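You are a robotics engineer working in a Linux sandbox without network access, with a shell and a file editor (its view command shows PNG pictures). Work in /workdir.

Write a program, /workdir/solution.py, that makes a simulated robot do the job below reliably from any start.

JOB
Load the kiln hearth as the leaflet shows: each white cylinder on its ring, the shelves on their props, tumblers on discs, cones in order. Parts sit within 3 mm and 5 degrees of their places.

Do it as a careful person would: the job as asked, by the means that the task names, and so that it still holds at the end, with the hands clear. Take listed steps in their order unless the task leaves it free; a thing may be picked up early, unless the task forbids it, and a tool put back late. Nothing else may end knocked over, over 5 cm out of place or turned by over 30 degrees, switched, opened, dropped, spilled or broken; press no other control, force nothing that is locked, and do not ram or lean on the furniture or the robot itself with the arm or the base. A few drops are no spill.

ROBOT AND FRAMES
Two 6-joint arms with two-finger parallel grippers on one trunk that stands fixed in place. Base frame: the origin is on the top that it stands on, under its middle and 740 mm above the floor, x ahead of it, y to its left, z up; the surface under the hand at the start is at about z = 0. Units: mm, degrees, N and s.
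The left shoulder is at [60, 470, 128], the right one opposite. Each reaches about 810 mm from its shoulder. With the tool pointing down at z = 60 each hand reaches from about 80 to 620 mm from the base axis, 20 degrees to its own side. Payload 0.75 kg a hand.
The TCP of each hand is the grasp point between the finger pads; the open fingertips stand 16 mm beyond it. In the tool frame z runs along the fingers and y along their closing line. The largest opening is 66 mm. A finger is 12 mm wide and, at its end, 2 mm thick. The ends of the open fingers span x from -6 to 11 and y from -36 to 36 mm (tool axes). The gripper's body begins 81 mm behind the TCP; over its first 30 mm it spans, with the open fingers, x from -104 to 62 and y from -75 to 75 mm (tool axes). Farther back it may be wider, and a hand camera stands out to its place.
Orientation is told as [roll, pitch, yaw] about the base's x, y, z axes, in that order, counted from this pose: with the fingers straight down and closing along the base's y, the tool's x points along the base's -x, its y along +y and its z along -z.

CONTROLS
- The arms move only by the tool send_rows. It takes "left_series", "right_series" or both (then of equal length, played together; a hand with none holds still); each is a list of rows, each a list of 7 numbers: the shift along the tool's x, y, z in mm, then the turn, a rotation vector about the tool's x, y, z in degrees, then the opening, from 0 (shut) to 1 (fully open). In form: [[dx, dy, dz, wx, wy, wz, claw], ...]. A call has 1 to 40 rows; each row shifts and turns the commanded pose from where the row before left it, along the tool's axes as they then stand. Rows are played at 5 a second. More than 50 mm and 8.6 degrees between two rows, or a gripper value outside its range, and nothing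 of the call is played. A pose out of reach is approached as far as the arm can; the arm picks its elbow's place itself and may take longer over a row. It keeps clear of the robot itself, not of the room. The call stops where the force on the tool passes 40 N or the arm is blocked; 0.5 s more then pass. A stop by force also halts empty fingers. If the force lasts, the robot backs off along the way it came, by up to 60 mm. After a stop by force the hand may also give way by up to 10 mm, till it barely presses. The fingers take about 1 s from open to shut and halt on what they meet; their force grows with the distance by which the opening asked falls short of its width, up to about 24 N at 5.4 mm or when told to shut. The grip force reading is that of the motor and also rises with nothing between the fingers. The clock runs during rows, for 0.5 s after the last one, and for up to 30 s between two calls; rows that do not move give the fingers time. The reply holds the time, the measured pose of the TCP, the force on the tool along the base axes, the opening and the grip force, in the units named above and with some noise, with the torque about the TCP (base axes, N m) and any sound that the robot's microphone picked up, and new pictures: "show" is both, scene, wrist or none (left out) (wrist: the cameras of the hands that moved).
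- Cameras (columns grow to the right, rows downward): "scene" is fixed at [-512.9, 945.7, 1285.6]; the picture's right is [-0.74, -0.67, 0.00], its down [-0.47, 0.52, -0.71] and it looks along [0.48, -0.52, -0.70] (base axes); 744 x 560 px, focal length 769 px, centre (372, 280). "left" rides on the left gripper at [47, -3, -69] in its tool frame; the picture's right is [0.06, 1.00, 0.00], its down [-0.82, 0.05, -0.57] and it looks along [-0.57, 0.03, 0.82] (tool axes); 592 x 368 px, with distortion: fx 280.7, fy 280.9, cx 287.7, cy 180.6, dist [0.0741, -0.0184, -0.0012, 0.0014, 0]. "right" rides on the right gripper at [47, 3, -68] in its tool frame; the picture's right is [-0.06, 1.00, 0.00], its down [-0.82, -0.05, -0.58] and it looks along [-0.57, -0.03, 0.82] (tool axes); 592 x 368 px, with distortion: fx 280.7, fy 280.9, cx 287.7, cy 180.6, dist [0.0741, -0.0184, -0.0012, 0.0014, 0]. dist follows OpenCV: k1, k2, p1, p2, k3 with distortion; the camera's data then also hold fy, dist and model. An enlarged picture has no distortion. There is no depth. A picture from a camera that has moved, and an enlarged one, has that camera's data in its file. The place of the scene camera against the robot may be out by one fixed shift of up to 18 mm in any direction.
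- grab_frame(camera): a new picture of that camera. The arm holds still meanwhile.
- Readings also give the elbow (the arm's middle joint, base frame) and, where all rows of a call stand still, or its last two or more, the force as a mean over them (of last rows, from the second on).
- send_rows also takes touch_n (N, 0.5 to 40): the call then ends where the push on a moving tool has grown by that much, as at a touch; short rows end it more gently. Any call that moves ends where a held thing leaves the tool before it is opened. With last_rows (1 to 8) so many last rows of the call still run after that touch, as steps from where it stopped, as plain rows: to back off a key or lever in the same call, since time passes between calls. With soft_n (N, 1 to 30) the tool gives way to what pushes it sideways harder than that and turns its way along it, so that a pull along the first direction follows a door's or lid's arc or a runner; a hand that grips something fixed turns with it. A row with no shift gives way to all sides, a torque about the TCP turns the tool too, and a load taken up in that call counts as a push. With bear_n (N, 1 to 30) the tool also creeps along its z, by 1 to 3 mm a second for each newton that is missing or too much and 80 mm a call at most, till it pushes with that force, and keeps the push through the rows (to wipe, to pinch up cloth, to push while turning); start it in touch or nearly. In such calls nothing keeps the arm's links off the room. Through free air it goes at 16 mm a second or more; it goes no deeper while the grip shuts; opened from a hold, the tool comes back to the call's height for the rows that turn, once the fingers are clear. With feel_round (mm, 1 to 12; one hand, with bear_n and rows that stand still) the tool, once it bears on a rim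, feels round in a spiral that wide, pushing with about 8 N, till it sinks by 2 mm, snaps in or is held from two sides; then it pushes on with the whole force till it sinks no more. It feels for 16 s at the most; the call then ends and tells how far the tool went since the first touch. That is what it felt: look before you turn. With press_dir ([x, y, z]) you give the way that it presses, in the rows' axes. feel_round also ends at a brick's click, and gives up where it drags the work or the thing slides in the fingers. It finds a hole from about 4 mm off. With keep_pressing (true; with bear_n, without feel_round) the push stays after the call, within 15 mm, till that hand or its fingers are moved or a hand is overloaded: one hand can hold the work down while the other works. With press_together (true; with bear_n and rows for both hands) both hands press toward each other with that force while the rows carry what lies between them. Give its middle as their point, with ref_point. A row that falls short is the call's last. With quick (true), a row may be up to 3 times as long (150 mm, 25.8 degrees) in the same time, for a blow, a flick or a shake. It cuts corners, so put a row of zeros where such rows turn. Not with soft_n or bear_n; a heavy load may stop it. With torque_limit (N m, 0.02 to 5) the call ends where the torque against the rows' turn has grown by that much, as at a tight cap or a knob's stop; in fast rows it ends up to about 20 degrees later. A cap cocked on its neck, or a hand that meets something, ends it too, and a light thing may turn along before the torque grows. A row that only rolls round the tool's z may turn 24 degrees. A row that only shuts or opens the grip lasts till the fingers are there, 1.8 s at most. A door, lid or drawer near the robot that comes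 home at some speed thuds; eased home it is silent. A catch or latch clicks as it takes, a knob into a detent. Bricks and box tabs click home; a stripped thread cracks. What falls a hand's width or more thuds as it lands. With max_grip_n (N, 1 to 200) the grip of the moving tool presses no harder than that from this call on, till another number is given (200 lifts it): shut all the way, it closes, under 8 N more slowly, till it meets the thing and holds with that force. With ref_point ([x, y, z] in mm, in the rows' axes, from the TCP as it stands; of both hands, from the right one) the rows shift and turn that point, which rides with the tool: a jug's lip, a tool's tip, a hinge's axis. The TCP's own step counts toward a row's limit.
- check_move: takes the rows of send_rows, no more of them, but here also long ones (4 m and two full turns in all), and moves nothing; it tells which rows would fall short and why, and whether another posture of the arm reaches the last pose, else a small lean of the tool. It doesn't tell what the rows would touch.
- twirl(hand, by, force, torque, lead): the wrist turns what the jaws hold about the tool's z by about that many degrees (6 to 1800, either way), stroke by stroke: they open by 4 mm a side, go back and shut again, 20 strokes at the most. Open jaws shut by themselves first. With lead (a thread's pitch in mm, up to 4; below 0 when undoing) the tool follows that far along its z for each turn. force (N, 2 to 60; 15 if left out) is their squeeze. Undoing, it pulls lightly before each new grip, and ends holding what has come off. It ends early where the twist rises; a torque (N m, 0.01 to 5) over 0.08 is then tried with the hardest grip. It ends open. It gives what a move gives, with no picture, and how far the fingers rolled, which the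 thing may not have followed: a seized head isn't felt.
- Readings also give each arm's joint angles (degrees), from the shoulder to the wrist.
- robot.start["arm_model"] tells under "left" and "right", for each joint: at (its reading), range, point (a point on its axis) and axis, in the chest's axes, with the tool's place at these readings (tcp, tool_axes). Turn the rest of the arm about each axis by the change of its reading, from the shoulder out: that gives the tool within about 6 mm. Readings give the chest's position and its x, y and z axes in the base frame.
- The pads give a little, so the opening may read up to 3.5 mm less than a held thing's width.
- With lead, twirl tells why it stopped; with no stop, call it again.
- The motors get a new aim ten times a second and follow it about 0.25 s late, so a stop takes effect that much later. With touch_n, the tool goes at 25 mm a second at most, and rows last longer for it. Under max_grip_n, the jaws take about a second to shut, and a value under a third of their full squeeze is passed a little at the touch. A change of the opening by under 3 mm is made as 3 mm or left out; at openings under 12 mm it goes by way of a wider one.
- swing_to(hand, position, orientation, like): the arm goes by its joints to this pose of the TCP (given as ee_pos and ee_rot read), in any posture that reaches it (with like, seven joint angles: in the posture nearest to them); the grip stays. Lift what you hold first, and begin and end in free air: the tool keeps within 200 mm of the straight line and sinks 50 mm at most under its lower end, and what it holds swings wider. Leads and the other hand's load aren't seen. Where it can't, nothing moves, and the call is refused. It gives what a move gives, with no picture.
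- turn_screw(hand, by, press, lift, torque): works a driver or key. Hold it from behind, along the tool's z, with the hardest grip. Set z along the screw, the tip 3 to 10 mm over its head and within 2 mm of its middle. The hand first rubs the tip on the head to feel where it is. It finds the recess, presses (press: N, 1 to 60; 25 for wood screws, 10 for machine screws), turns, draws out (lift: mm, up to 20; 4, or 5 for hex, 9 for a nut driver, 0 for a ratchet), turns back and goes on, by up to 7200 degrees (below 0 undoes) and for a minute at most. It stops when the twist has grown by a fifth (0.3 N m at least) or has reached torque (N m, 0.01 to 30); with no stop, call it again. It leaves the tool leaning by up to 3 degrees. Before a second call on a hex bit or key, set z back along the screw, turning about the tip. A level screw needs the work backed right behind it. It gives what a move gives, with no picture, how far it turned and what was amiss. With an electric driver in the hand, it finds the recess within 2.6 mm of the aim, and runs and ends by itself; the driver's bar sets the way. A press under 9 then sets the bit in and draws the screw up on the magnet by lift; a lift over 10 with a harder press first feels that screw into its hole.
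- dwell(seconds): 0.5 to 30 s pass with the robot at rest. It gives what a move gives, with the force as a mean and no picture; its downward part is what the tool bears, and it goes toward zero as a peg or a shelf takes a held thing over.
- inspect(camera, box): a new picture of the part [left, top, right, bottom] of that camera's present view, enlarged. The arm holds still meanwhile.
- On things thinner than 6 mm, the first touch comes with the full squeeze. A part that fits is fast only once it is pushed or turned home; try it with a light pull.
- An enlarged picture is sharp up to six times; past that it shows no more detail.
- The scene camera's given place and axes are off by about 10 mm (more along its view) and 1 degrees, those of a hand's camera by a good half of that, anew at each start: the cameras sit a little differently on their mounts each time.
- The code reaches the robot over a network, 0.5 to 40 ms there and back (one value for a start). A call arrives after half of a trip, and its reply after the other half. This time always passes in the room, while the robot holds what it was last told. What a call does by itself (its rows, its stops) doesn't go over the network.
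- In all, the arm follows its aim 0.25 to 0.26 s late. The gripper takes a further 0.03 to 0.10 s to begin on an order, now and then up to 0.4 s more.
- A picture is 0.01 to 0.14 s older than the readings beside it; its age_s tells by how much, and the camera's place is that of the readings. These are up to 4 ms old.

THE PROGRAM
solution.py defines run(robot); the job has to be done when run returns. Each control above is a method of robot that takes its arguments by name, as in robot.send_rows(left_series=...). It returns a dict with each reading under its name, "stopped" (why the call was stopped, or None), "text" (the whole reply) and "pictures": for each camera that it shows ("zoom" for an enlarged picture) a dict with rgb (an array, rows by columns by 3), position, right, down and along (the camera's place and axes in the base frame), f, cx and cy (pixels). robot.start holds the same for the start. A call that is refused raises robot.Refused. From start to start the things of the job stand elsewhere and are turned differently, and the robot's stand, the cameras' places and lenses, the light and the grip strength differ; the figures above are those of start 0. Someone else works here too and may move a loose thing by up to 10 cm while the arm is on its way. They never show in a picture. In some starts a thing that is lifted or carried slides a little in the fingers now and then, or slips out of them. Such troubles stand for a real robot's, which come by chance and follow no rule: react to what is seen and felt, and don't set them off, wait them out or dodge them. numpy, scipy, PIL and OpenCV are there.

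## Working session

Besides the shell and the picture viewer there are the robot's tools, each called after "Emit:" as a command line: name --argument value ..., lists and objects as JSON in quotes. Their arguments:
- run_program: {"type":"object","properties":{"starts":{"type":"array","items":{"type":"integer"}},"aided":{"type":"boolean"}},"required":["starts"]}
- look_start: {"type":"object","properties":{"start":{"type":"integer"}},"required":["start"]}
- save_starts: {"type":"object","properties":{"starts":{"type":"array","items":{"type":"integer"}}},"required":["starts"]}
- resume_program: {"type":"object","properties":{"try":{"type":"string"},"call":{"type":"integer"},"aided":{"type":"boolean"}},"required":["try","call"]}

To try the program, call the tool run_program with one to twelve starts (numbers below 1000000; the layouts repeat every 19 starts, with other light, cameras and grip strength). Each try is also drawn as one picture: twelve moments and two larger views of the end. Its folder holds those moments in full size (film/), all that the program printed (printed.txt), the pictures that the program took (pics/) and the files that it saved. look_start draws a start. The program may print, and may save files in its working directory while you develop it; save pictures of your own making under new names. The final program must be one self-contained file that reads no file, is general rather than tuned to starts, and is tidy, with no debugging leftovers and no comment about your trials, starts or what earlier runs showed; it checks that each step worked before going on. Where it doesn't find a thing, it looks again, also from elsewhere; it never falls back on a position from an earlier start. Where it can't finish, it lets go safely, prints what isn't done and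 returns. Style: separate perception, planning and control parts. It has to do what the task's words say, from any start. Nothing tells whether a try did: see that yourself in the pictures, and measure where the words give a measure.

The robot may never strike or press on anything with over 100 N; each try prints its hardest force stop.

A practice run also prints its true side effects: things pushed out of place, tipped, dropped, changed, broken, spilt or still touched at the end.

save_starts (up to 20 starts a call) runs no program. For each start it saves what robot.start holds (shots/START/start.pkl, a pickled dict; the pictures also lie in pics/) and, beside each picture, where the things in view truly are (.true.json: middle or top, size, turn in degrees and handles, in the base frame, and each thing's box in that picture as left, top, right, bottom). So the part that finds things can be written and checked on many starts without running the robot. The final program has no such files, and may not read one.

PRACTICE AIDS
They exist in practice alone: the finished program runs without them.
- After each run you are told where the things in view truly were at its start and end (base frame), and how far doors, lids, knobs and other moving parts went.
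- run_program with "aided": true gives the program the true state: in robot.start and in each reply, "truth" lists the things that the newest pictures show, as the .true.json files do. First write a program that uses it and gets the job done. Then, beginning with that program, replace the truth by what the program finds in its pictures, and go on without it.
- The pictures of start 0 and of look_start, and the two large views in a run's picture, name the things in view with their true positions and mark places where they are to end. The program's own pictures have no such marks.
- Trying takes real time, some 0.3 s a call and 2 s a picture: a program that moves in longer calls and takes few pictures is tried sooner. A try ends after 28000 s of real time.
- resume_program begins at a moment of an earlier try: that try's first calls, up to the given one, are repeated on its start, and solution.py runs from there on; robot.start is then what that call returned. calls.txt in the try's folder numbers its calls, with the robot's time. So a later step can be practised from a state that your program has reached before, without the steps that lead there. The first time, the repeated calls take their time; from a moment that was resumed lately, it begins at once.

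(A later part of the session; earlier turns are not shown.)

```bash
cd /workdir; cat dev/live.py dev/ck.py; cat src/h_job.py src/g1_cell.py
```

```text
"""dev hooks for live runs: log, snap, checkpoint, resume"""
import lib,os,io,traceback,resource
from lib import *
from rec import Rec
G=vars(lib); ST={'n':0,'robot':None,'base':0,'t':0}
OUT=open('log.txt','a')
def now():
    return ST['base']+ST['robot'].n
def log(*a):
    print(f"[{now()}]",*a,file=OUT,flush=True)
os.makedirs('snap',exist_ok=True)
def snap(name,views,bodies,others=()):
    for i,v in enumerate(views):
        cv2.imwrite(f'snap/{now():04d}_{name}{i}.jpg',draw(v,bodies,others),[1,80])
    nm={id(v):k for k,v in statics().items()}
    pk=lambda B:[(nm.get(id(b.shape)) or [s.corners for s in b.shape.solids],b.pose) for b in B]
    pickle.dump(dict(views=[{**pack0(v),'rgb':cv2.imencode('.jpg',v.rgb,[1,96,cv2.IMWRITE_JPEG_SAMPLING_FACTOR,cv2.IMWRITE_JPEG_SAMPLING_FACTOR_444])[1]} for v in views],bodies=pk(bodies),others=pk(others)),open(f'snap/{now():04d}_{name}.pkl','wb'))
def pack0(v): return dict(f=v.focal,cx=v.centre[0]+.5,cy=v.centre[1]+.5,pose=v.pose,blk=[([s.corners for s in b.shape.solids],b.pose) for b in v.blockers])
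def statics():
    d={}
    for k,v in G.items():
        if isinstance(v,(Shape,Kind,Body)): d[k]=v
    for i,s in enumerate(PLAN): d[f'slot{i}']=s
    for k in KINDS: d['shape '+k.name]=k.shape
    for k,v in BOARDS.items(): d[f'board{k}']=v
    d['robot']=ST['robot']
    return d
def dump(o,path):
    ids={id(v):k for k,v in statics().items()}
    class P(pickle.Pickler):
        def persistent_id(s,x): return ids.get(id(x))
    with open(path,'wb') as f: P(f).dump(o)
def undump(path):
    d=statics()
    class U(pickle.Unpickler):
        def persistent_load(s,k): return d[k]
    return U(open(path,'rb')).load()
def checkpoint(job):
    if now()>ST.get('cap',2100) or len(job.planner.failures)-ST.get('fails0',0)>ST.get('fails',12): raise RuntimeError('dev cap')
    if len(job.world.loaded)>=ST.get('until',99): raise RuntimeError('dev done')
    os.makedirs('ck',exist_ok=True); dump(job,f'ck/{now()}.pkl'); a=job.cell.arms
    log(f"CHECKPOINT t={max(x.reply['time_s'] for x in a):.0f} cpu={time.process_time():.0f} mem={resource.getrusage(0).ru_maxrss//1000}")
def probe(h,goal,label):
    if not ST.get('probe'): return
    m=h.arm.model; t0=h.arm.tool; V=h.look_over_load(goal); t=part(h.thing.kind,h.thing.pose); top=transform(goal,Z*t.shape.corners[:,2].max())
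    out=[]
    for lean in (0.05,3):
        f=register(V[:1],[t],top,(3,3,3,lean,lean,2),2.5,h.others); out+=[twist_between(nearest_symmetry(t.kind,goal,t.pose),f.shift@t.pose,top),f'{f.support:.2f}']
    log('   PROBE',label,'top',*out,'tool',twist_between(goal@h.grip,t0)[:3],h.arm.force); snap(label,V,[Body(t.shape,f.shift@t.pose)],h.others); h.arm.model=m
TR=open('trace.pkl','ab')
def trace(arm,trail,ways,free):
    pickle.dump(dict(n=now(),side=arm.side,start=trail[0],goal=trail[-1],rows=len(trail)-3,way=ways[-1],sag=arm.sag,band=arm.band,end=arm.joints,free=free,hold=arm.holding,t=arm.reply['time_s']),TR); TR.flush()
G.update(trace=trace,probe=probe,log=log,snap=snap,checkpoint=checkpoint)
def begin(robot):
    r=Rec(robot,ST.get("keep",False)); ST['robot']=r
    if robot.start['time_s']>1:
        resume=[l.strip() for l in open('/workdir/resume.txt') if l.split('/')[-3].split('_')[1]==os.getcwd().split('/')[-1].split('_')[1]][-1]; log('RESUME',resume)
        ST['base']=int(os.path.basename(resume)[:-4]); job=undump(resume)
        vars(job).setdefault('uncovered',False); vars(job.planner).setdefault('random',np.random.default_rng(0)); vars(job.world).setdefault('trimmings',Counter())
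        if abs(max(a.reply['time_s'] for a in job.cell.arms)-robot.start['time_s'])>8:
            for a in job.cell.arms: a.note(robot.start); a.anchor(); a.asked_opening=WIDEST
        ST['loaded0']=len(job.world.loaded); ST['fails0']=len(job.planner.failures)
        return job
    return Job(r)

# ---- dumps of the finder's inputs, and forced drops (practice only)
def pack_view(v):
    return {**pack0(v),'neutral':v.neutral,'rgb':cv2.imencode('.jpg',v.rgb,[1,96,cv2.IMWRITE_JPEG_SAMPLING_FACTOR,cv2.IMWRITE_JPEG_SAMPLING_FACTOR_444])[1]}
def unpack_view(d):
    v=unpack(d); v.neutral=d['neutral']; return v
def truth_now():
    return vars(ST['robot']).get('truth')
def dump_search(name,views,world,**more):
    d=ST.get('fmdir','fm'); os.makedirs(d,exist_ok=True)
    dump(dict(views=[pack_view(v) for v in views],world=world,truth=truth_now(),**more),f'{d}/{ST["robot"].n+ST["base"]}_{name}.pkl')
G['dump_search']=dump_search
def force_drops(p,seed,first=0):
    rng=np.random.default_rng(seed); send=Arm.send; raise_part=Handler.raise_part; D={'left':None,'n':{}}
    def raising(h):
        k=h.slot.name; D['left']=None
        if rng.random()<p and D['n'].get(k,0)<1 and PLAN.index(h.slot)>=first:
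            D['left']=rng.uniform(40,200) if rng.random()<0.7 else rng.uniform(200,400); D['h']=h
        return raise_part(h)
    def sending(arm,rows):
        if D['left'] is not None and arm.holding and D['h'].arm is arm and D['h'].grip is not None:
            s=np.cumsum([np.linalg.norm(r[:3]) for r in rows])
            if s[-1]>D['left'] and max(np.linalg.norm(r[:3]) for r in rows)>6:
                k=int(np.searchsorted(s,D['left']))+1; D['left']=None; h=D['h']; D['n'][h.slot.name]=1
                send(arm,rows[:k]); arm.asked_opening=min(WIDEST,arm.opening+12); send(arm,[[0.]*6]*5)
                arm.anchor(); log('FORCED DROP',h.thing.kind.name,arm.tool[:3,3])
                arm.asked_opening=0; send(arm,[[0.]*6]*3)
                raise Trouble('forced drop')
            D['left']-=s[-1]
        return send(arm,rows)
    Handler.raise_part=raising; Arm.send=sending
"""offline access to checkpoints: job=ck('023_start21',1196)"""
import os,sys; sys.path.insert(0,'/workdir/dev'); os.makedirs('/tmp/ck',exist_ok=True); os.chdir('/tmp/ck')
import live
from live import *
def ck(run,n):
    live.ST['robot']=type('R',(),{'n':0})()
    return undump(f'/workdir/runs/{run}/ck/{n}.pkl')


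# ======================================================================================================
# The job
# ======================================================================================================

class Job:
    """Loads the leaflet's places in their order, and checks each."""

    MOST_STEPS = 18   # for any one place

    def __init__(self, robot):
        self.cell = Cell(robot)
        self.world = self.cell.world
        self.surveyor = Surveyor(self.cell)
        self.planner = Planner(self.world, self.cell.arms)
        self.steps, self.placings = Counter(), Counter()
        self.uncovered = False

    @property
    def open_slots(self):
        return [slot for slot in PLAN if slot not in self.world.loaded]

    def prepare(self):
        self.surveyor.calibrate()
        self.surveyor.survey()

    def choose(self, slot):
        """The next transfer for a slot. While there is none, the parts for it are looked at anew; in the end, None."""
        world = self.world
        for _ in range(3):
            if not any(thing.kind is slot.kind for thing in world.loose):
                self.surveyor.search_everywhere()
            transfer = self.planner.next_transfer(slot)
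            while not transfer and world.trim_clutter(slot.kind):
                transfer = self.planner.next_transfer(slot)
            transfer = transfer or self.planner.next_push(slot)
            if transfer:
                return transfer
            log("NOTE no transfer")  # dev
            for thing in [thing for thing in world.loose if thing.kind is slot.kind or thing in world.strays]:
                if thing in world.parts:
                    world.forget(thing)
                    self.surveyor.search(thing.position)
        return None

    def uncover(self, slot):
        """Take the shelves off again, once, to look under them for a slot's part."""
        def shelves():
            return [thing for thing in self.world.loaded.values() if thing.kind is SHELF]

        if slot.kind not in self.world.missing or self.uncovered or not shelves():
            raise Trouble(f"no {slot.kind.name} was found that the hands can take")
        self.uncovered = True
        for _ in range(self.MOST_STEPS):
            if shelves() and (transfer := self.planner.removal(shelves()[0])):
                self.carry_out(transfer, slot)
        self.surveyor.search(self.world.hearth.position)

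    def limit(self, slot):
        """The share of the tolerance that a part may use: the more often it was placed, the more."""
        return min(0.58 + 0.08 * self.placings[slot], 0.93)

    def review(self):
        """Look the load over; a part that others hold in place is only taken up again if it is beyond the tolerance."""
        free = [slot for slot, thing in self.world.loaded.items()
                if not slot.depth and self.planner.topmost(thing) is thing]
        self.surveyor.review({slot: self.limit(slot) + 0.06 if slot in free else 1.0 for slot in PLAN})

    def advance(self, slot):
        """Count a part that is seen at a slot as loaded, or else make one transfer towards that."""
        self.steps[slot] += 1
        if self.steps[slot] > self.MOST_STEPS:
            raise Trouble(f"the {slot.name} could not be brought to its place")
        for thing in self.world.loose:
            if thing.kind is slot.kind and self.world.error(slot, thing) < self.limit(slot):
                return self.world.count_loaded(slot, thing)
        checkpoint(self)  # dev
        transfer = self.choose(slot)
        return self.carry_out(transfer, slot) if transfer else self.uncover(slot)

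    def carry_out(self, transfer, slot):
        """Make a transfer. If it fails, take stock; and look the load over, if that happened near it."""
        log(f"{slot.name}: {transfer.thing.kind.name} at {transfer.thing.position} by {transfer.arm.hand} tilt {angle_between(transfer.tool[:3, 2], -Z):.0f} skew {transfer.skew} cost {transfer.cost:.1f} final {transfer.final} to {transfer.goal[:3, 3]}")  # dev
        self.world.unload(transfer.thing)
        handler = Handler(self.cell, transfer, slot)
        try:
            handler.run()
            self.placings[slot] += transfer.final
            if transfer.final: log(f"RESULT {slot.name} {3 * self.world.error(slot, transfer.thing):.1f} mm {misplacement(transfer.thing, self.world.target(slot))[1]:.1f} deg")  # dev
        except Trouble as trouble:
            self.take_stock(transfer, trouble)
            if np.linalg.norm((handler.mishap - self.world.hearth.position)[:2]) < 220 + transfer.thing.shape.bounds[1]:
                self.review()

    def take_stock(self, transfer, trouble):
        """After a transfer has failed, find what has moved and note what to shun."""
        if isinstance(trouble, Shifted):
            self.surveyor.follow_hearth()
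        else:
            self.planner.failures.append((transfer, 0.4 if isinstance(trouble, Lost) else 1.0))
        if isinstance(trouble, Lost):
            log("LOST", trouble)  # dev
            self.surveyor.search(trouble.near)

    def work(self):
        """Load everything; each layer is looked over before the next covers it, and all of them at the end."""
        for cover in (SHELF, DISC, YELLOW, None):
            stage = list(itertools.takewhile(lambda slot: slot.kind is not cover, PLAN))
            while self.open_slots and self.open_slots[0] in stage:
                self.advance(self.open_slots[0])
                if not self.open_slots or self.open_slots[0] not in stage:
                    self.review()

    def withdraw(self):
        for arm in self.cell.arms:
            self.cell.park(arm)


def run(robot):
    job = Job(robot)
    try:
        job.prepare()
        job.work()
    except (Trouble, robot.Refused) as trouble:
        print(f"Stopped: {trouble}.")
    job.withdraw()
    names = [slot.name for slot in job.open_slots]
    print(f"Not loaded: {', '.join(names)}." if names else "The hearth is loaded as the leaflet shows.")


# ======================================================================================================
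# Control: both arms among the things on the table
# ======================================================================================================

class Cell:
    def __init__(self, robot):
        self.world = World()
        self.arms = [Arm(robot, hand) for hand in SIDES]
        self.cameras = {arm: WristCamera(robot, arm, self.arms) for arm in self.arms}
        self.scene = SceneCamera(robot, self.arms)

    def partner(self, arm):
        return self.arms[arm is self.arms[0]]

    def obstacles(self, arm, *without):
        return [GROUND, *self.world.bodies(*without), *self.partner(arm).bodies()]

    def go(self, arm, goal, held=None):
        """Take an arm, and the part that it holds, round everything known to a posture."""
        load = held and Body(held.shape, inverse(arm.tool) @ held.pose)
        opening = max(arm.opening, arm.asked_opening)
        if np.isnan(goal).any():
            raise Trouble(f"the {arm.hand} arm can't reach that far")
        route = plan_route(arm.model, arm.joints, goal, opening, self.obstacles(arm, held), load)
        if route is None:
            raise Trouble(f"the {arm.hand} arm has no free way")
        try:
            arm.follow(route, 28.0 if held else 42.0)
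        finally:
            if held:
                held.pose = arm.tool @ load.pose

    def park(self, arm, watched=None, rank=0):
        """Fold an arm away, if it can be, so that the scene camera sees the most of the hearth or of some points."""
        middle = WORKTOP[0] if self.world.hearth is None else self.world.hearth.position[:2]
        watched = watched or [level_grid(middle, 130, 170, 25) + height * Z for height in (40, 200)]
        postures = parking_postures(arm.model, self.obstacles(arm), self.scene.pose[:3, 3], watched)
        for posture in np.roll(postures, -rank, axis=0)[:2].repeat(2, axis=0):
            with contextlib.suppress(Trouble):
                if travel(arm.joints, posture) > 8:
                    self.go(arm, posture)
                return

    def make_way(self, arm):
        if travel(self.partner(arm).joints, PARKS).min() > 8:
            self.park(self.partner(arm))

    def post_watch(self, arm, thing, goal):
        """Bring the idle hand round to watch a held part come down to its goal; returns the camera that can do so."""
        watcher, landed = self.partner(arm), part(thing.kind, goal)
        joints = arm.model.joints(goal @ inverse(thing.pose) @ arm.tool)
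        obstacles = self.obstacles(watcher, thing) + arm_bodies(arm.model.frames(joints), WIDEST)
        eye = arm.model.camera(joints)[:3, 3]
        for posture in watching_postures(watcher.model, watcher.joints, landed, eye, obstacles)[:12:4]:
            with contextlib.suppress(Trouble):
                watcher.asked_opening = WIDEST
                self.go(watcher, posture)
                return self.cameras[watcher]
        self.make_way(arm)
        return self.scene
```

```bash
cd /workdir; sed -n 275,292p src/c_vision.py; sed -n 1,130p src/d2_finder.py
```

```text
    weights = np.take_along_axis(weights, strongest, 1).astype(np.float32)
    points = np.take_along_axis(points, strongest[..., None], 1) @ rotations.transpose(0, 2, 1) + positions[:, None]
    normals = view.edge_normals(points, tangents[strongest] @ rotations.transpose(0, 2, 1))[1]
    layers = np.round(np.arctan2(normals[..., 1], normals[..., 0]) / np.pi * DIRECTIONS).astype(np.int32) % DIRECTIONS
    local, moves, up = ((v @ view.pose[:3, :3]).astype(np.float32) for v in (points - view.eye, offsets, Z))
    origin = ((view.centre + 0.5) / cell + 1).astype(np.float32)
    _, height, width = chart.shape
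    for index, lift in enumerate(np.broadcast_to(np.float32(lifts), ratings.shape)):
        tried = np.flatnonzero(~np.isnan(lift))
        x, y, z = local[index].T[:, None] + (moves[tried] + lift[tried, None] * up).T[..., None]
        scale = np.float32(view.focal / cell) / np.maximum(z, 10)
        column = (x * scale + origin[0]).clip(0, width - 1).astype(np.int32)
        row = (y * scale + origin[1]).clip(0, height - 1).astype(np.int32)
        found = chart.ravel().take((layers[index] * height + row) * width + column)
        ratings[index, tried] = found.astype(np.float32) @ weights[index] / 100
    return ratings


# ======================================================================================================
# Perception: finding the fixtures and the parts
# ======================================================================================================

WORKTOP = (np.array([340.0, 0.0]), 390.0, 760.0)   # the middle and the half sizes of the area to search
GRID = 3.0
WARM = unit([1.0, -1.0])   # how the light from the boards tints what lies in the shade
SEARCH_ORDER = [[SHELF, DISC, GREEN, BLUE, *CONES, TILE], [WIDE, MEDIUM, NARROW, PROP], [PLAQUE]]


def balance_colours(views):
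    """Take the commonest colour on the table, in the views of one camera, as its neutral grey."""
    grid = level_grid(*WORKTOP, 12)
    tints = np.vstack([view.tints(grid[view.sees(grid)]) + view.neutral for view in views])
    tints = tints[np.isfinite(tints[:, 0])]
    neutral = np.median(tints, 0)
    for width in (0.15, 0.08, 0.05, 0.05):
        neutral = np.average(tints, 0, np.exp(-(np.linalg.norm(tints - neutral, axis=1) / width) ** 4) + 1e-9)
    for view in views:
        view.neutral = neutral
    return neutral


def likeness(tints, kind):
    """How well colours match a kind's, from 0 to 1; the light may make it paler, and the shade warmer."""
    miss, spread = tints - kind.tint, 0.08 + kind.mottle
    miss = miss - np.clip(miss @ WARM, 0, 0.1 * kind.vivid)[:, None] * WARM
    paler = miss @ unit(kind.tint)
    square = (dot(miss, miss) - paler ** 2) / spread ** 2 + (paler / (spread + 0.25 * np.linalg.norm(kind.tint))) ** 2
    return np.nan_to_num(np.exp(-0.5 * square), nan=0.1 if kind.vivid else 0.7)


def colour_match(views, thing, others):
    """How well the pictures show the part's colour where it is supposed to be, and, if it is vivid, round about."""
    solid = thing.shape.solids[-1]
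    points = transform(thing.pose, solid.centre + 0.7 * (solid.surface[::3] - solid.centre))
    within, round_about = [], []
    for view in views:
        within += list(likeness(view.tints(points[view.sees(points, others)]), thing.kind))
        if thing.kind.vivid:
            halo = (points[::2, None] + polygon(12, 4) @ view.pose[:3, :2].T).reshape(-1, 3)
            halo = halo[view.contains(halo) & ~thing.hides(2 * halo - view.eye, view.eye, 3.0)]
            round_about += list(likeness(view.tints(halo), thing.kind))
    return np.mean(within or 0.0), np.mean(round_about or 0.0)


def showing(views, body, others=(), most=8):
    """The views that show the body best."""
    points = transform(body.pose, body.shape.thinned(24).samples[:, :3])
    near = [view for view in views if view.contains(points).any()]
    worth = np.array([view.sees(points, others).mean() * (view.focal / np.linalg.norm(view.eye - body.position)) ** 0.5
                      for view in near])
    return [near[index] for index in np.argsort(-worth)[:most] if worth[index] > 0]


class Scan:
    """A shape's turns, tried at a patch of places in some views, and the evidence for each."""

    def __init__(self, shape, poses, places, step, views, coverage=1.0):
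        middle = places.mean(0)
        self.shape, self.step, self.views, self.weights = shape, step, views, (coverage + 0.7) ** -0.8
        self.poses, self.offsets = shifted(poses, middle), places - middle
        self.ratings = np.zeros((len(poses), len(places)))


def run_scans(views, scans):
    for view in views:
        for scan in scans:
            if view in scan.views:
                scan.ratings += scan.weights * rate_poses(view, scan.shape, scan.poses, scan.offsets, scan.step)
        for cell in [cell for cell in view.charts if cell == "powers" or cell < 4]:
            del view.charts[cell]


def patches(places, size):
    """The places' indices, grouped by their level and by squares of the size."""
    keys = np.floor(places / [size, size, 1]) @ [1, 1e3, 1e6]
    return [np.flatnonzero(keys == key) for key in np.unique(keys)]


def best_poses(scans, count, apart):
    """The best rated poses of the scans that lie apart from each other."""
    if not scans:
        return []
    poses = np.concatenate([shifted(scan.poses[scan.ratings.argmax(0)], scan.offsets) for scan in scans])
    ratings = np.concatenate([scan.ratings.max(0) for scan in scans])
    return [poses[column] for _, column in best_ratings(ratings[None], poses[:, :3, 3], count, apart)]


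def find_fixtures(views, wanted, hearth):
    """The level poses of large things, each given as its shape and the middle of the area where it may be."""
    poses = np.array([flat_pose(0, 0, 0, yaw) for yaw in np.arange(-12, 13, 3)])
    scans = []
    for shape, middle in wanted:
        grid, thin = level_grid(middle, 140, 220, 8.0), shape.thinned(180)
        near = showing(views, Body(shape, flat_pose(*middle)), most=24)
        scans.append([Scan(thin, poses, grid[patch], 8.0, near) for patch in patches(grid, 150)])
    run_scans(views, sum(scans, []))
    found = []
    for (shape, _), own in zip(wanted, scans):
        trials = [Body(shape, pose) for pose in best_poses(own, 4, 14)]
        fits = [register(showing(views, body, most=20), [body], body.position, (15, 15, 1, 0.2, 0.2, 3), 9, [hearth],
                         play=0.7) for body in trials]
        fit, body = max(zip(fits, trials), key=lambda pair: pair[0].merit)
        pose = fit.shift @ body.pose
        found.append((Body(shape, flat_pose(*pose[:2, 3], 0, yaw_of(pose))), fit))
    return found


def resting_places(grid, supports):
    """The points of a level grid, raised to the top of what lies there; both levels near an edge."""
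    places, covered = [], np.zeros(len(grid), bool)
    tops = [(transform(body.pose, solid.corners)[:, 2].max(), body, solid) for body in supports
            for solid in body.shape.solids if np.ptp(solid.corners, axis=0)[:2].min() > 28]
    for top, body, solid in sorted(tops, key=lambda entry: -entry[0]):
        inside = transform(inverse(body.pose), grid)
        inside[:, 2] = solid.centre[2]
        planes = solid.planes[np.abs(solid.planes[:, 2]) < 0.5]
        depth = (inside @ planes[:, :3].T + planes[:, 3]).max(1)
        places.append(grid[~covered & (depth < 5)] + Z * round(top))
        covered |= depth < -5
    return np.vstack([*places, grid[~covered]])


def busy(views, places):
    """Which places have unexplained edges near them in most views, unlike the bare table."""
    votes, seen = np.zeros(len(places)), np.zeros(len(places))
    for view in views:
```

```bash
cd /workdir; cat src/a_geometry.py
```

```text
"""Load the kiln hearth as the leaflet shows.

Sections: geometry, models of the things and of the robot, perception, planning, control, the job.
Lengths are in mm and angles in degrees. A pose is a 4 x 4 matrix; a twist is a shift followed by a
rotation vector, both along the base axes.
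"""
import contextlib
import copy
import itertools
from collections import Counter
from dataclasses import dataclass, replace
from functools import cached_property

import cv2
import numpy as np
from scipy.cluster.hierarchy import fcluster, linkage
from scipy.optimize import least_squares
from scipy.spatial import ConvexHull, KDTree
from scipy.spatial.transform import Rotation

# ======================================================================================================
# Geometry
# ======================================================================================================

X, Y, Z = np.eye(3)
NEXT, PREVIOUS = np.array([[1, 2, 0], [2, 0, 1]])


def unit(v):
    v = np.asarray(v, float)
    return v / np.maximum(np.sqrt(dot(v, v)), 1e-12)[..., None]


def cross(a, b):
    return a.take(NEXT, -1) * b.take(PREVIOUS, -1) - a.take(PREVIOUS, -1) * b.take(NEXT, -1)


def dot(a, b):
    return np.einsum("...i,...i->...", a, b)


def turn(rotation_vector):
    return cv2.Rodrigues(np.radians(np.asarray(rotation_vector, float)))[0]


def turn_vector(matrix):
    return Rotation.from_matrix(matrix).as_rotvec(degrees=True)


def angle_between(a, b):
    return np.degrees(np.arccos(np.clip(dot(unit(a), unit(b)), -1, 1)))


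def make_pose(rotation=np.eye(3), position=(0, 0, 0)):
    pose = np.eye(4)
    pose[:3, :3], pose[:3, 3] = rotation, position
    return pose


def flat_pose(x, y, z, yaw=0.0):
    return make_pose(turn(Z * yaw), (x, y, z))


def yaw_of(pose):
    return np.degrees(np.arctan2(pose[1, 0] - pose[0, 1], pose[0, 0] + pose[1, 1]))


def inverse(pose):
    return make_pose(pose[:3, :3].T, -pose[:3, :3].T @ pose[:3, 3])


def transform(pose, points):
    return points @ pose[:3, :3].T + pose[:3, 3]


def transform_each(poses, points):
    return points @ np.swapaxes(poses[:, :3, :3], 1, 2) + poses[:, None, :3, 3]


def shifted(poses, shift):
    poses = poses.copy()
    poses[..., :3, 3] += shift
    return poses


def motion(twist, pivot):
    """The rigid motion that turns about the pivot and shifts it by the twist."""
    rotation = turn(twist[3:])
    return make_pose(rotation, pivot + twist[:3] - rotation @ pivot)


def twist_between(start, end, pivot=None):
    """The twist about the pivot (the start's origin if none) that takes one pose to the other."""
    pivot = start[:3, 3] if pivot is None else pivot
    change = end @ inverse(start)
    return np.concatenate([transform(change, pivot) - pivot, turn_vector(change[:3, :3])])


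def blend(start, end, share):
    return motion(twist_between(start, end) * share, start[:3, 3]) @ start


def straight_line(start, end, spacing=8.0):
    steps = int(np.linalg.norm(twist_between(start, end) * [1, 1, 1, 3, 3, 3]) / spacing) + 1
    return np.array([blend(start, end, share) for share in np.linspace(0, 1, steps + 1)])


def rectangle(size_x, size_y, x=0.0, y=0.0):
    return np.array([[1, -1], [1, 1], [-1, 1], [-1, -1]]) * [size_x / 2, size_y / 2] + [x, y]


def polygon(radius, corners, x=0.0, y=0.0):
    angles = np.arange(corners) * 2 * np.pi / corners
    return np.column_stack([np.cos(angles), np.sin(angles)]) * radius + [x, y]


def at_height(outline, z):
    return np.column_stack([outline, np.full(len(outline), float(z))])


def along(start, end, spacing):
    count = max(2, int(round(np.linalg.norm(end - start) / spacing)))
    return start + np.outer((np.arange(count) + 0.5) / count, end - start)


class Solid:
    """A convex solid, as its corners and its faces' planes."""

    def __init__(self, corners):
        hull = ConvexHull(corners)
        self.corners = np.asarray(corners, float)[hull.vertices]
        self.planes = np.unique(hull.equations.round(5) + 0.0, axis=0)
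        self.triangles = np.asarray(corners, float)[hull.simplices]
        self.centre = (self.corners.min(0) + self.corners.max(0)) / 2
        self.radius = np.linalg.norm(self.corners - self.centre, axis=1).max()

    def distance(self, points):
        return (points @ self.planes[:, :3].T + self.planes[:, 3]).max(-1)

    def blocks(self, points, eye, margin):
        """Which points the solid, grown by the margin, hides from the eye."""
        rays = eye - points
        near = np.linalg.norm(cross(unit(rays), self.centre - points), axis=1) < self.radius + 2 * abs(margin)
        hidden = np.zeros(len(points), bool)
        if near.any():
            outside = points[near] @ self.planes[:, :3].T + self.planes[:, 3] - margin
            rate = rays[near] @ self.planes[:, :3].T
            crossing = -outside / np.where(np.abs(rate) < 1e-9, 1e-9, rate)
            enter = np.where(rate <= -1e-9, crossing, 0).max(1)
            leave = np.where(rate > -1e-9, crossing, 1).min(1)
            hidden[near] = np.maximum(enter, 0) < np.minimum(leave, 1)
        return hidden

    @cached_property
    def surface(self):
        """Points spread over the surface, closer together on small solids."""
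        points, spacing = [], max(3.5, self.radius / 6)
        for a, b, c in self.triangles:
            steps = int(np.ceil(max(map(np.linalg.norm, (b - a, c - a, c - b))) / spacing * 2))
            i, j = np.triu_indices(steps + 1)
            points.append(a + np.outer(i / steps, b - a) + np.outer(1 - j / steps, c - a))
        points = np.vstack(points)
        _, first = np.unique(np.floor(points / spacing), axis=0, return_index=True)
        return np.vstack([self.corners, points[first]])


def block(low, high):
    return Solid(np.array(list(itertools.product(*zip(low, high))), float))


class Shape:
    """A thing's model: convex solids, and samples of the edges that a camera can see on it.

    A sample has a core point, a tangent, the normals of the two faces that meet there, the width by which the
    edge is chamfered or rounded, a weight, a mark and, where it is known, the direction towards its brighter side.
    """

    LEFT, RIGHT, INSIDE, ROUND = 1, -1, 2, 3

    def __init__(self, spacing=2.5):
        self.spacing = spacing
        self.solids = []
        self.samples = np.zeros((0, 18))

    def add_edge(self, core, tangent, face_a, face_b, radius=0.0, weight=1.0, bright=(0, 0, 0), mark=0):
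        columns = [np.broadcast_to(v, core.shape) for v in (core, tangent, face_a, face_b, bright)]
        columns += [np.full((len(core), 1), float(v)) for v in (radius, weight, mark)]
        self.samples = np.vstack([self.samples, np.hstack(columns)])
        return self

    def add_prism(self, bottom, top, chamfers=0.0, weights=(0.5, 1.0, 1.0), mark=0):
        """A solid between two outlines; the chamfers and weights are those of its bottom, side and top edges."""
        self.solids.append(Solid(np.vstack([bottom, top])))
        axis = unit(cross(top[1] - top[0], top[2] - top[1]))
        walls = unit(cross(np.roll(bottom, -1, 0) - bottom, top - bottom))
        for i, wall in enumerate(walls):
            j = (i + 1) % len(walls)
            edges = ((bottom[i], bottom[j], -axis), (bottom[j], top[j], walls[j]), (top[i], top[j], axis))
            for (start, end, face), radius, weight in zip(edges, np.broadcast_to(chamfers, 3), weights):
                if weight:
                    inward = (wall + face) / (1 + wall @ face)
                    core = along(start, end, self.spacing) - radius * inward
                    self.add_edge(core, unit(end - start), wall, face, radius, weight, mark=mark)
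        return self

    def add_box(self, outline, low, high, *edges):
        return self.add_prism(at_height(outline, low), at_height(outline, high), *edges)

    def circle(self, radius, x, y, z):
        outward = at_height(polygon(1, int(2 * np.pi * radius / self.spacing)), 0)
        return outward * radius + [x, y, z], cross(Z, outward), outward

    def add_ring(self, radius, width, x, y, z):
        """A dark ring drawn on a level face."""
        for side in (1, -1):
            core, tangent, outward = self.circle(radius + side * width / 2, x, y, z)
            self.add_edge(core, tangent, Z, Z, bright=side * outward)
        return self

    def add_recess(self, outline, z, weight):
        """The mouth of a recess in a level face."""
        corners = at_height(outline, z)
        for start, end in zip(corners, np.roll(corners, -1, 0)):
            tangent = unit(end - start)
            self.add_edge(along(start, end, self.spacing), tangent, Z, Z, 0, weight, cross(tangent, Z))
        return self

    @cached_property
    def corners(self):
        return np.vstack([solid.corners for solid in self.solids])

    @cached_property
    def bounds(self):
        """The centre and radius of a ball that holds the shape."""
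        centre = (self.corners.min(0) + self.corners.max(0)) / 2
        return centre, np.linalg.norm(self.corners - centre, axis=1).max()

    def thinned(self, count):
        """The same shape with at most so many edge samples."""
        thin = copy.copy(self)
        thin.samples = self.samples[np.unique(np.linspace(0, len(self.samples) - 1, count).astype(int))]
        return thin

    def edges_seen_from(self, eye):
        """The samples as seen from one or many eyes in the shape's frame; those that face away have no weight.

        A chamfer that shows has two edges, which lie by its split on either side of its point.
        """
        core, tangent, face_a, face_b, bright = (self.samples[:, i:i + 3] for i in range(0, 15, 3))
        radius, weight, is_round = self.samples[:, 15:16], self.samples[:, 16], self.samples[:, 17] == self.ROUND
        sight, middle = unit(eye[..., None, :] - core), unit(face_a + face_b)
        a, b = dot(face_a, sight), dot(face_b, sight)
        crease = (a > 0) & (b > 0)
        split = radius * (face_a - face_b) / 2 * ((dot(middle, sight) > 0) & ~is_round)[..., None]
        bulge = np.where((a > b)[..., None], radius * face_a - split, radius * face_b + split)
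        if is_round.any():
            across = unit(cross(np.broadcast_to(tangent, sight.shape), sight))
            outward = across * np.sign(dot(across, middle))[..., None]
            bulge = np.where(is_round[:, None], radius * unit(crease[..., None] * middle + 0.5 * outward), bulge)
        sharpness = np.where(is_round, np.minimum(0.5 / (radius[:, 0] + 1e-6), 1), 1.0)
        showing = np.where(crease, sharpness, np.clip(np.maximum(a, b) / 0.06, 0, 1))
        return core + bulge, tangent, bright, split, weight * showing


class Cylinder(Shape):
    """An upright cylinder about the origin with chamfers; or, if its wall and floor are given, a rounded cup."""

    def __init__(self, radius, height, foot, lip, wall=0.0, floor=0.0):
        super().__init__()
        self.radius, self.bore, self.top = radius, radius - wall, height / 2
        self.solids = [Solid(np.vstack([at_height(polygon(radius, 20), z) for z in (-self.top, self.top)]))]
        rim = self.ROUND if wall else 0
        core, tangent, outward = self.circle(radius - foot, 0, 0, foot - self.top)
        self.add_edge(core, tangent, outward, -Z, foot, 0.7, mark=rim)
        core, tangent, outward = self.circle(radius - lip, 0, 0, self.top - lip)
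        self.add_edge(core, tangent, outward, Z, lip, mark=rim)
        for mark in (self.LEFT, self.RIGHT):
            self.add_edge(along(Z * (foot - self.top), Z * (self.top - lip), self.spacing), Z, Z, Z, mark=mark)
        if wall:
            core, tangent, outward = self.circle(self.bore + lip, 0, 0, self.top - lip)
            self.add_edge(core, tangent, -outward, Z, lip, mark=rim)
            core, tangent, outward = self.circle(self.bore, 0, 0, floor - self.top)
            self.add_edge(core, tangent, -outward, Z, weight=0.7, mark=self.INSIDE)

    def edges_seen_from(self, eye):
        points, *directions, weight = super().edges_seen_from(eye)
        core, mark, eye = self.samples[:, :3], self.samples[:, 17], eye[..., None, :]
        radial = unit(eye * [1, 1, 0])
        cosine = np.minimum(self.radius / np.maximum(dot(radial, eye), 1e-6), 1)[..., None]
        sides = core + self.radius * (cosine * radial + mark[:, None] * np.sqrt(1 - cosine ** 2) * cross(Z, radial))
        at_mouth = core + (eye - core) * ((self.top - core[:, 2]) / np.maximum(eye[..., 2] - core[:, 2], 1))[..., None]
        through_mouth = np.linalg.norm(at_mouth[..., :2], axis=-1) < self.bore - 0.7
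        weight = np.where(mark == self.INSIDE, weight * through_mouth, weight)
        is_side = np.abs(mark) == 1
        slant = np.clip(5 * (dot(radial, eye) - self.radius) / np.linalg.norm(eye, axis=-1), 0, 1)
        return np.where(is_side[:, None], sides, points), *directions, np.where(is_side, slant, weight)


@dataclass(eq=False)
class Body:
    """A shape at a pose."""
    shape: Shape
    pose: np.ndarray

    @property
    def position(self):
        return self.pose[:3, 3]

    @property
    def corners(self):
        return transform(self.pose, self.shape.corners)

    def hides(self, points, eye, margin):
        centre, radius = self.shape.bounds
        centre, middle = transform(self.pose, centre), points.mean(0) if len(points) else eye
        sight = middle - eye
        nearest = eye + sight * np.clip((centre - eye) @ sight / (sight @ sight + 1), 0, 1)
        if np.linalg.norm(centre - nearest) > radius + np.abs(points - middle).max(initial=0) * 1.8 + 2 * abs(margin):
            return np.zeros(len(points), bool)
        local = inverse(self.pose)
        points, eye = transform(local, points), transform(local, eye)
        return np.any([solid.blocks(points, eye, margin) for solid in self.shape.solids], axis=0)

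    def distance(self, points):
        points = transform(inverse(self.pose), points)
        return np.min([solid.distance(points) for solid in self.shape.solids], axis=0)


class HeightMap:
    """The tops of bodies over the table."""

    CELL, ORIGIN, SIZE = 1.5, np.array([-200.0, -960.0]), np.array([740, 1280])

    def __init__(self, bodies):
        self.heights = np.zeros(self.SIZE, np.float32)
        for body in bodies:
            for solid in body.shape.solids:
                self.draw(solid, body.pose)

    def cells(self, points):
        return np.clip(((points[..., :2] - self.ORIGIN) / self.CELL + 0.5).astype(np.int32), 0, self.SIZE - 1)

    def indices(self, points):
        return self.cells(points) @ [self.SIZE[1], 1]

    def draw(self, solid, pose):
        cells = self.cells(transform(pose, solid.corners))
        (x0, y0), (x1, y1) = cells.min(0), cells.max(0) + 1
        xs, ys = (np.arange(a, b, dtype=np.float32) * self.CELL + origin
                  for a, b, origin in zip((x0, y0), (x1, y1), self.ORIGIN))
        top, bottom = np.full((2, len(xs), len(ys)), [[[2000]], [[-2000]]], np.float32)
        for nx, ny, nz, offset in solid.planes @ inverse(pose):
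            level = -(nx * xs[:, None] + ny * ys + offset - 0.3 * np.hypot(nx, ny)) / (nz if abs(nz) > 1e-4 else 1e-4)
            top, bottom = (np.minimum(top, level), bottom) if nz > -1e-4 else (top, np.maximum(bottom, level))
        patch = self.heights[x0:x1, y0:y1]
        patch[...] = np.maximum(patch, np.where(top >= bottom, top, 0))

    def height(self, points):
        return self.heights.ravel()[self.indices(points)]

    def widened(self, margin):
        """The heights, in the order of the indices, with everything wider by a margin; narrower if it is negative."""
        kernel = cv2.getStructuringElement(cv2.MORPH_ELLIPSE, (2 * round(abs(margin) / self.CELL) + 1,) * 2)
        return (cv2.dilate if margin > 0 else cv2.erode)(self.heights, kernel).ravel()
```

```bash
cd /workdir; cat src/d1_calibration.py; cat dev/lib.py dev/rec.py dev/v1.py
```

```text
# ======================================================================================================
# Perception: the cameras, and their calibration on the hearth
# ======================================================================================================

class Camera:
    """Takes enlarged pictures, which are free of distortion, around given points."""

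    def __init__(self, robot, name, arms):
        self.robot, self.name, self.arms = robot, name, arms
        picture = robot.start["pictures"][name]
        self.size = np.array(picture["rgb"].shape[1::-1], float)
        self.focal, self.centre = picture["f"], np.array([picture["cx"], picture["cy"]])
        self.radial = picture.get("dist", (0, 0))[:2]
        self.neutral = np.zeros(2)

    def box_around(self, points, padding):
        local = transform(inverse(self.pose), points)
        flat = np.clip(local[:, :2] / np.maximum(local[:, 2:], 1), -1.2, 1.2)
        square = dot(flat, flat)[:, None]
        pixels = self.centre + self.focal * flat * (1 + self.radial[0] * square + self.radial[1] * square ** 2)
        pixels = np.clip(pixels, 0, self.size)
        share = np.clip(((np.ptp(pixels, axis=0) * padding + 10) / self.size).max(), 1 / 6, 1)
        corner = np.clip((pixels.min(0) + pixels.max(0) - share * self.size) / 2, 0, (1 - share) * self.size)
        return np.concatenate([corner, corner + share * self.size])

    def picture(self, box):
        return self.robot.inspect(camera=self.name, box=[int(round(v)) for v in box])["pictures"]["zoom"]

    def view(self, points, padding=1.1):
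        return self.view_of_box(self.box_around(points, padding))

    def tiles(self, split):
        """The whole picture as split x split enlarged views."""
        size = self.size / split
        return [self.view_of_box([*size * (i, j), *size * (i + 1, j + 1)]) for i in range(split) for j in range(split)]


class SceneCamera(Camera):
    DRIFT = np.diag(np.repeat([0.8, 0.05], 3) ** 2)   # the covariance of its error, once it is calibrated

    def __init__(self, robot, arms):
        super().__init__(robot, "scene", arms)
        self.given = self.pose = camera_pose(robot.start["pictures"]["scene"])

    def view_of_box(self, box):
        picture = self.picture(box)
        blockers = STAND + [body for arm in self.arms for body in arm.bodies()]
        return View(picture, self.pose @ inverse(self.given) @ camera_pose(picture), blockers, self.neutral)


class WristCamera(Camera):
    DRIFT = np.diag(np.repeat([1.0, 0.3], 3) ** 2)

    def __init__(self, robot, arm, arms):
        super().__init__(robot, arm.hand, arms)
        self.arm = arm

    @property
    def pose(self):
        return self.arm.model.camera(self.arm.joints)

    def view_of_box(self, box):
        arm, picture = self.arm, self.picture(box)
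        arm.note_camera(picture)
        fingers = [Body(solids_shape(*body.shape.solids[:2]), body.pose) for body in arm.bodies()[-2:]]
        others = [body for other in self.arms if other is not arm for body in other.bodies()]
        return View(picture, self.pose, fingers + others + STAND, self.neutral)


def level_grid(centre, half_x, half_y, step):
    xs, ys = ((np.arange(-int(half / step), int(half / step) + 1) + round(middle / step)) * step
              for middle, half in zip(centre, (half_x, half_y)))
    return np.stack(np.meshgrid(xs, ys, [0.0]), -1).reshape(-1, 3)


def best_ratings(ratings, offsets, count, apart):
    """Row and column of the best ratings whose offsets lie apart from each other."""
    rows, best = ratings.argmax(0), ratings.max(0)
    chosen = []
    while len(chosen) < count and best.max() > 0:
        column = best.argmax()
        chosen.append((rows[column], column))
        best = np.where(np.linalg.norm(offsets - offsets[column], axis=1) < apart, -1, best)
    return chosen


def find_hearth(view, others=()):
    """Look all over the middle of the table; returns the hearth's pose as the view has it, and its support."""
    centre, step = np.array([340.0, 0, 0]), 8.0
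    poses = np.array([flat_pose(*centre, yaw) for yaw in np.arange(-40, 41, 4)])
    offsets = level_grid((0, 0), 220, 300, step)
    ratings = rate_poses(view, HEARTH.thinned(260), poses, offsets, step)
    found = [(np.eye(4), 0.0)]
    for row, column in best_ratings(ratings, offsets, 6, 14):
        pose = shifted(poses[row], offsets[column])
        fit = register([view], [Body(HEARTH, pose)], pose[:3, 3], (20, 20, 15, 2, 2, 4), 9, others)
        found.append((fit.shift @ pose, fit.support * min(1.0, fit.evidence / 200)))
    return max(found, key=lambda entry: entry[1])


@dataclass
class Sighting:
    """Where a camera was in the hearth's frame, and the whitening of that measure's error about the hearth."""
    camera: np.ndarray
    whitening: np.ndarray
    joints: np.ndarray = None


def sight_hearth(view, hearth, others=()):
    """Measure the camera against the hearth; the view's own pose may be off by several degrees."""
    sweep = itertools.product(np.arange(-8, 8.1), np.arange(-8, 8.1), (-6, -3, 0, 3, 6))
    shifts = np.array([motion(np.concatenate([[0, 0, 0], view.pose[:3, :3] @ v]), view.eye) for v in sweep])
    step = np.linalg.norm(view.eye - hearth.position) * np.radians(0.9)
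    ratings = rate_poses(view, hearth.shape.thinned(300), shifts @ hearth.pose, np.zeros((1, 3)), step)[:, 0]

    def best_from(starts, reach):
        return max((register([view], [hearth], hearth.position, (40, 40, 40, 5, 5, 5), reach, others, start)
                    for start in starts), key=lambda f: f.evidence)

    fit = best_from(shifts[np.argsort(-ratings)[:4]], 1.6 * step)
    if fit.evidence > 100:   # a slightly wrong tilt can fit nearly as well as the right one
        covariance = np.linalg.inv(fit.information)
        tilts = [sign * covariance[axis] / covariance[axis, axis] ** 0.5 for axis in (3, 4) for sign in (12, -12)]
        fit = best_from([fit.shift, *(motion(tilt, hearth.position) @ fit.shift for tilt in tilts)], 0.1 * step)
    if fit.support < 0.55 or fit.evidence < 200:
        return None
    covariance = np.linalg.inv(fit.information) + np.diag([0.15] * 3 + [0.05] * 3) ** 2
    return Sighting(inverse(fit.shift @ hearth.pose) @ view.pose, np.linalg.cholesky(np.linalg.inv(covariance)).T)


def calibrate(models, sightings, hearth_pose):
    """The arm models and the hearth's level pose that explain each arm's sightings best."""
    level = np.array([*hearth_pose[:2, 3], yaw_of(hearth_pose)])
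    spread = np.concatenate([ArmModel.SPREAD] * len(models) + [[60, 60, 6]])

    def unpack(values):
        errors = np.split(values[:-3] * spread[:-3], len(models))
        x, y, yaw = level + values[-3:] * spread[-3:]
        return [ArmModel(m.side, m.given_mount, e) for m, e in zip(models, errors)], flat_pose(x, y, 0, yaw)

    def misses(values):
        trial_models, hearth = unpack(values)
        rows = []
        for model, seen in zip(trial_models, sightings):
            cameras = model.camera(np.reshape([s.joints for s in seen], (-1, 6)))
            rows += [s.whitening @ twist_between(camera, hearth @ s.camera, hearth[:3, 3])
                     for camera, s in zip(cameras, seen)]
        return np.array(rows)

    values = np.concatenate([m.errors for m in models] + [np.zeros(3)]) / spread
    trust = np.ones((sum(map(len, sightings)), 1))
    for power in (0.5, 0.5, 0.5, 1, 1):
        now = misses(values)
        jacobian = np.array([((misses(values + 1e-3 * axis) - now) * 1e3 * trust).ravel()
                             for axis in np.eye(len(values))]).T
        step = np.linalg.solve(jacobian.T @ jacobian + np.eye(len(values)),
                               -jacobian.T @ (now * trust).ravel() - values)
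        values = values + step
        trust = (1 + (misses(values) ** 2).mean(1, keepdims=True) / 4) ** -power
    return unpack(values)


def place_scene_camera(camera, sighting, hearth):
    """The scene camera's pose, from its sighting of the hearth and from where it is said to be."""
    seen = hearth.pose @ sighting.camera

    def misses(twist):
        pose = motion(twist, camera.given[:3, 3]) @ camera.given
        return np.concatenate([sighting.whitening @ twist_between(pose, seen, hearth.position),
                               twist / [15, 15, 15, 1.2, 1.2, 1.2]])

    return motion(least_squares(misses, np.zeros(6), diff_step=1e-4).x, camera.given[:3, 3]) @ camera.given
import glob,pickle,sys,time
for _f in sorted(glob.glob('/workdir/src/*.py')):
    exec(compile(open(_f).read(),_f,'exec'),globals())
from mont import mont
np.set_printoptions(precision=2,suppress=True,linewidth=180)
def undist(p):
    if 'dist' not in p: return p
    K=np.array([[p['f'],0,p['cx']-.5],[0,p['fy'],p['cy']-.5],[0,0,1]]);K2=K.copy();K2[1,1]=p['f']
    return {**p,'rgb':cv2.undistort(p['rgb'],K,np.array(p['dist']),None,K2)}
def draw(view,bodies,others=(),col=(0,0,255),im=None,k=1):
    if im is None: im=cv2.resize(view.rgb[:,:,::-1],None,fx=k,fy=k,interpolation=cv2.INTER_CUBIC)
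    if not bodies: return im
    e=visible_edges(view,bodies,others)
    for u,w in zip(view.project(e.points)[0],e.weights):
        u=(u+.5)*k-.5
        cv2.circle(im,(int(u[0]*16),int(u[1]*16)),14,col if w>0.4 else (255,0,255),-1,cv2.LINE_AA,4)
    return im
def pack(v):
    return dict(rgb=cv2.imencode('.png',v.rgb)[1],f=v.focal,cx=v.centre[0]+.5,cy=v.centre[1]+.5,pose=v.pose,blk=[([s.corners for s in b.shape.solids],b.pose) for b in v.blockers])
_SC={}
def _sol(c):
    k=c.tobytes()
    if k not in _SC: _SC[k]=Solid(c)
    return _SC[k]
def unpack(d):
    return View({**d,'rgb':cv2.imdecode(d['rgb'],1)},d['pose'],[Body(solids_shape(*map(_sol,cs)),p) for cs,p in d['blk']])
def ortho(views,x0,x1,y0,y1,z,k=2.0,grid=50):
    """top view: up = +x, left = +y; median of views"""
    xs=x1-(np.arange(int((x1-x0)*k))+.5)/k; ys=y1-(np.arange(int((y1-y0)*k))+.5)/k
    P=np.stack(np.broadcast_arrays(xs[:,None],ys[None],z),-1).astype(np.float32); A=0;W=1e-6
    for v in views:
        u,d=v.project(P); u=u.astype(np.float32)
        im=cv2.remap(v.rgb,u,None,cv2.INTER_LINEAR).astype(np.float32)
        cl=cv2.resize(v.clear,tuple(v.size),interpolation=cv2.INTER_NEAREST)
        ok=(cv2.remap(cl,u,None,cv2.INTER_LINEAR)>.99)&(d>30); w=(ok*np.abs(unit(P-v.eye)[...,2])**8)[...,None]; A=A+im*w; W=W+w
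    import warnings; warnings.simplefilter('ignore')
    im=(A/W).astype(np.uint8)[:,:,::-1].copy()
    if grid:
        for x in range(int(np.ceil(x0/grid))*grid,int(x1),grid):
            r=int((x1-x)*k); im[r:r+1,::4]=(255,0,0); cv2.putText(im,str(x),(0,r),0,.4,(255,0,0))
        for y in range(int(np.ceil(y0/grid))*grid,int(y1),grid):
            c=int((y1-y)*k); im[::4,c:c+1]=(255,0,0); cv2.putText(im,str(y),(c,10),0,.4,(255,0,0))
    return im
def log(*a): pass

def named():
    d={k:v for k,v in globals().items() if isinstance(v,Shape)}
    d.update({'shape '+k.name:k.shape for k in KINDS}); d.update({f'board{k}':v for k,v in BOARDS.items()}); return d
def load_snap(path):
    D=pickle.load(open(path,'rb')); N=named(); K={id(k.shape):k for k in KINDS}
    def body(n,p):
        sh=N[n] if isinstance(n,str) else solids_shape(*map(_sol,n))
        return part(K[id(sh)],p) if id(sh) in K else Body(sh,p)
    return [unpack(v) for v in D['views']],[body(*b) for b in D['bodies']],[body(*b) for b in D['others']]
"""records every call (without pictures) to calls.pkl (streamed)"""
import pickle,time,numpy as np
def slim(r):
    return {**r,'text':'','pictures':{k:{a:b for a,b in p.items() if a!='rgb'} for k,p in r.get('pictures',{}).items()}}
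class Rec:
    def __init__(s,robot,keep=True):
        s.r=robot; s.start=robot.start; s.Refused=robot.Refused; s.f=open('calls.pkl','wb'); s.n=0; s.truth=[]
        pickle.dump(('start',{},slim(robot.start)),s.f)
    def __getattr__(s,name):
        def call(**kw):
            s.n+=1
            try: r=getattr(s.r,name)(**kw)
            except s.Refused as e:
                pickle.dump((name,kw,'REFUSED '+str(e)),s.f); s.f.flush(); raise
            pickle.dump((name,kw,slim(r)),s.f); s.f.flush()
            if r.get('truth'): s.truth=(s.truth+[(s.n,r['truth'])])[-12:]
            return r
        return call
def load(path):
    f=open(path,'rb'); out=[]
    while True:
        try: out.append(pickle.load(f))
        except EOFError: return out
from fmv import *
for n in sys.argv[1:]:
    p=f'/workdir/runs/045_start213/fm/{n}_find.pkl'
    D=load(p); w=D['world']; t=time.time(); V=D['views']
    known=w.bodies(*w.clutter)
    print(n,w.missing.values(),[k.name for k in w.missing])
    found=find_parts(V,w.missing,w.hints,D['grid'],w.supports,known)
    print(f'{time.time()-t:.0f}s',[(c.part.kind.name,c.part.position.round(),round(angle_between(c.part.pose[:3,2],Z)),f'{c.fit.support:.2f}/{c.fit.evidence:.0f}') for c in found])
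    pose=make_pose(turn(Z*-10)@turn(X*-18),(430,102,49))
    th=part(SHELF,pose); VV=showing(V,th,known)
    f=register(VV,[th],th.position,(8,8,8,10,10,12),8,known,play=.6); f=register(VV,[th],th.position,(8,8,8,10,10,12),3,known,f.shift,play=.6)
    print('  truth fit',(f.shift@pose)[:3,3],f'{f.support:.2f}/{f.evidence:.0f}', colour_match(VV,part(SHELF,f.shift@pose),known))
```

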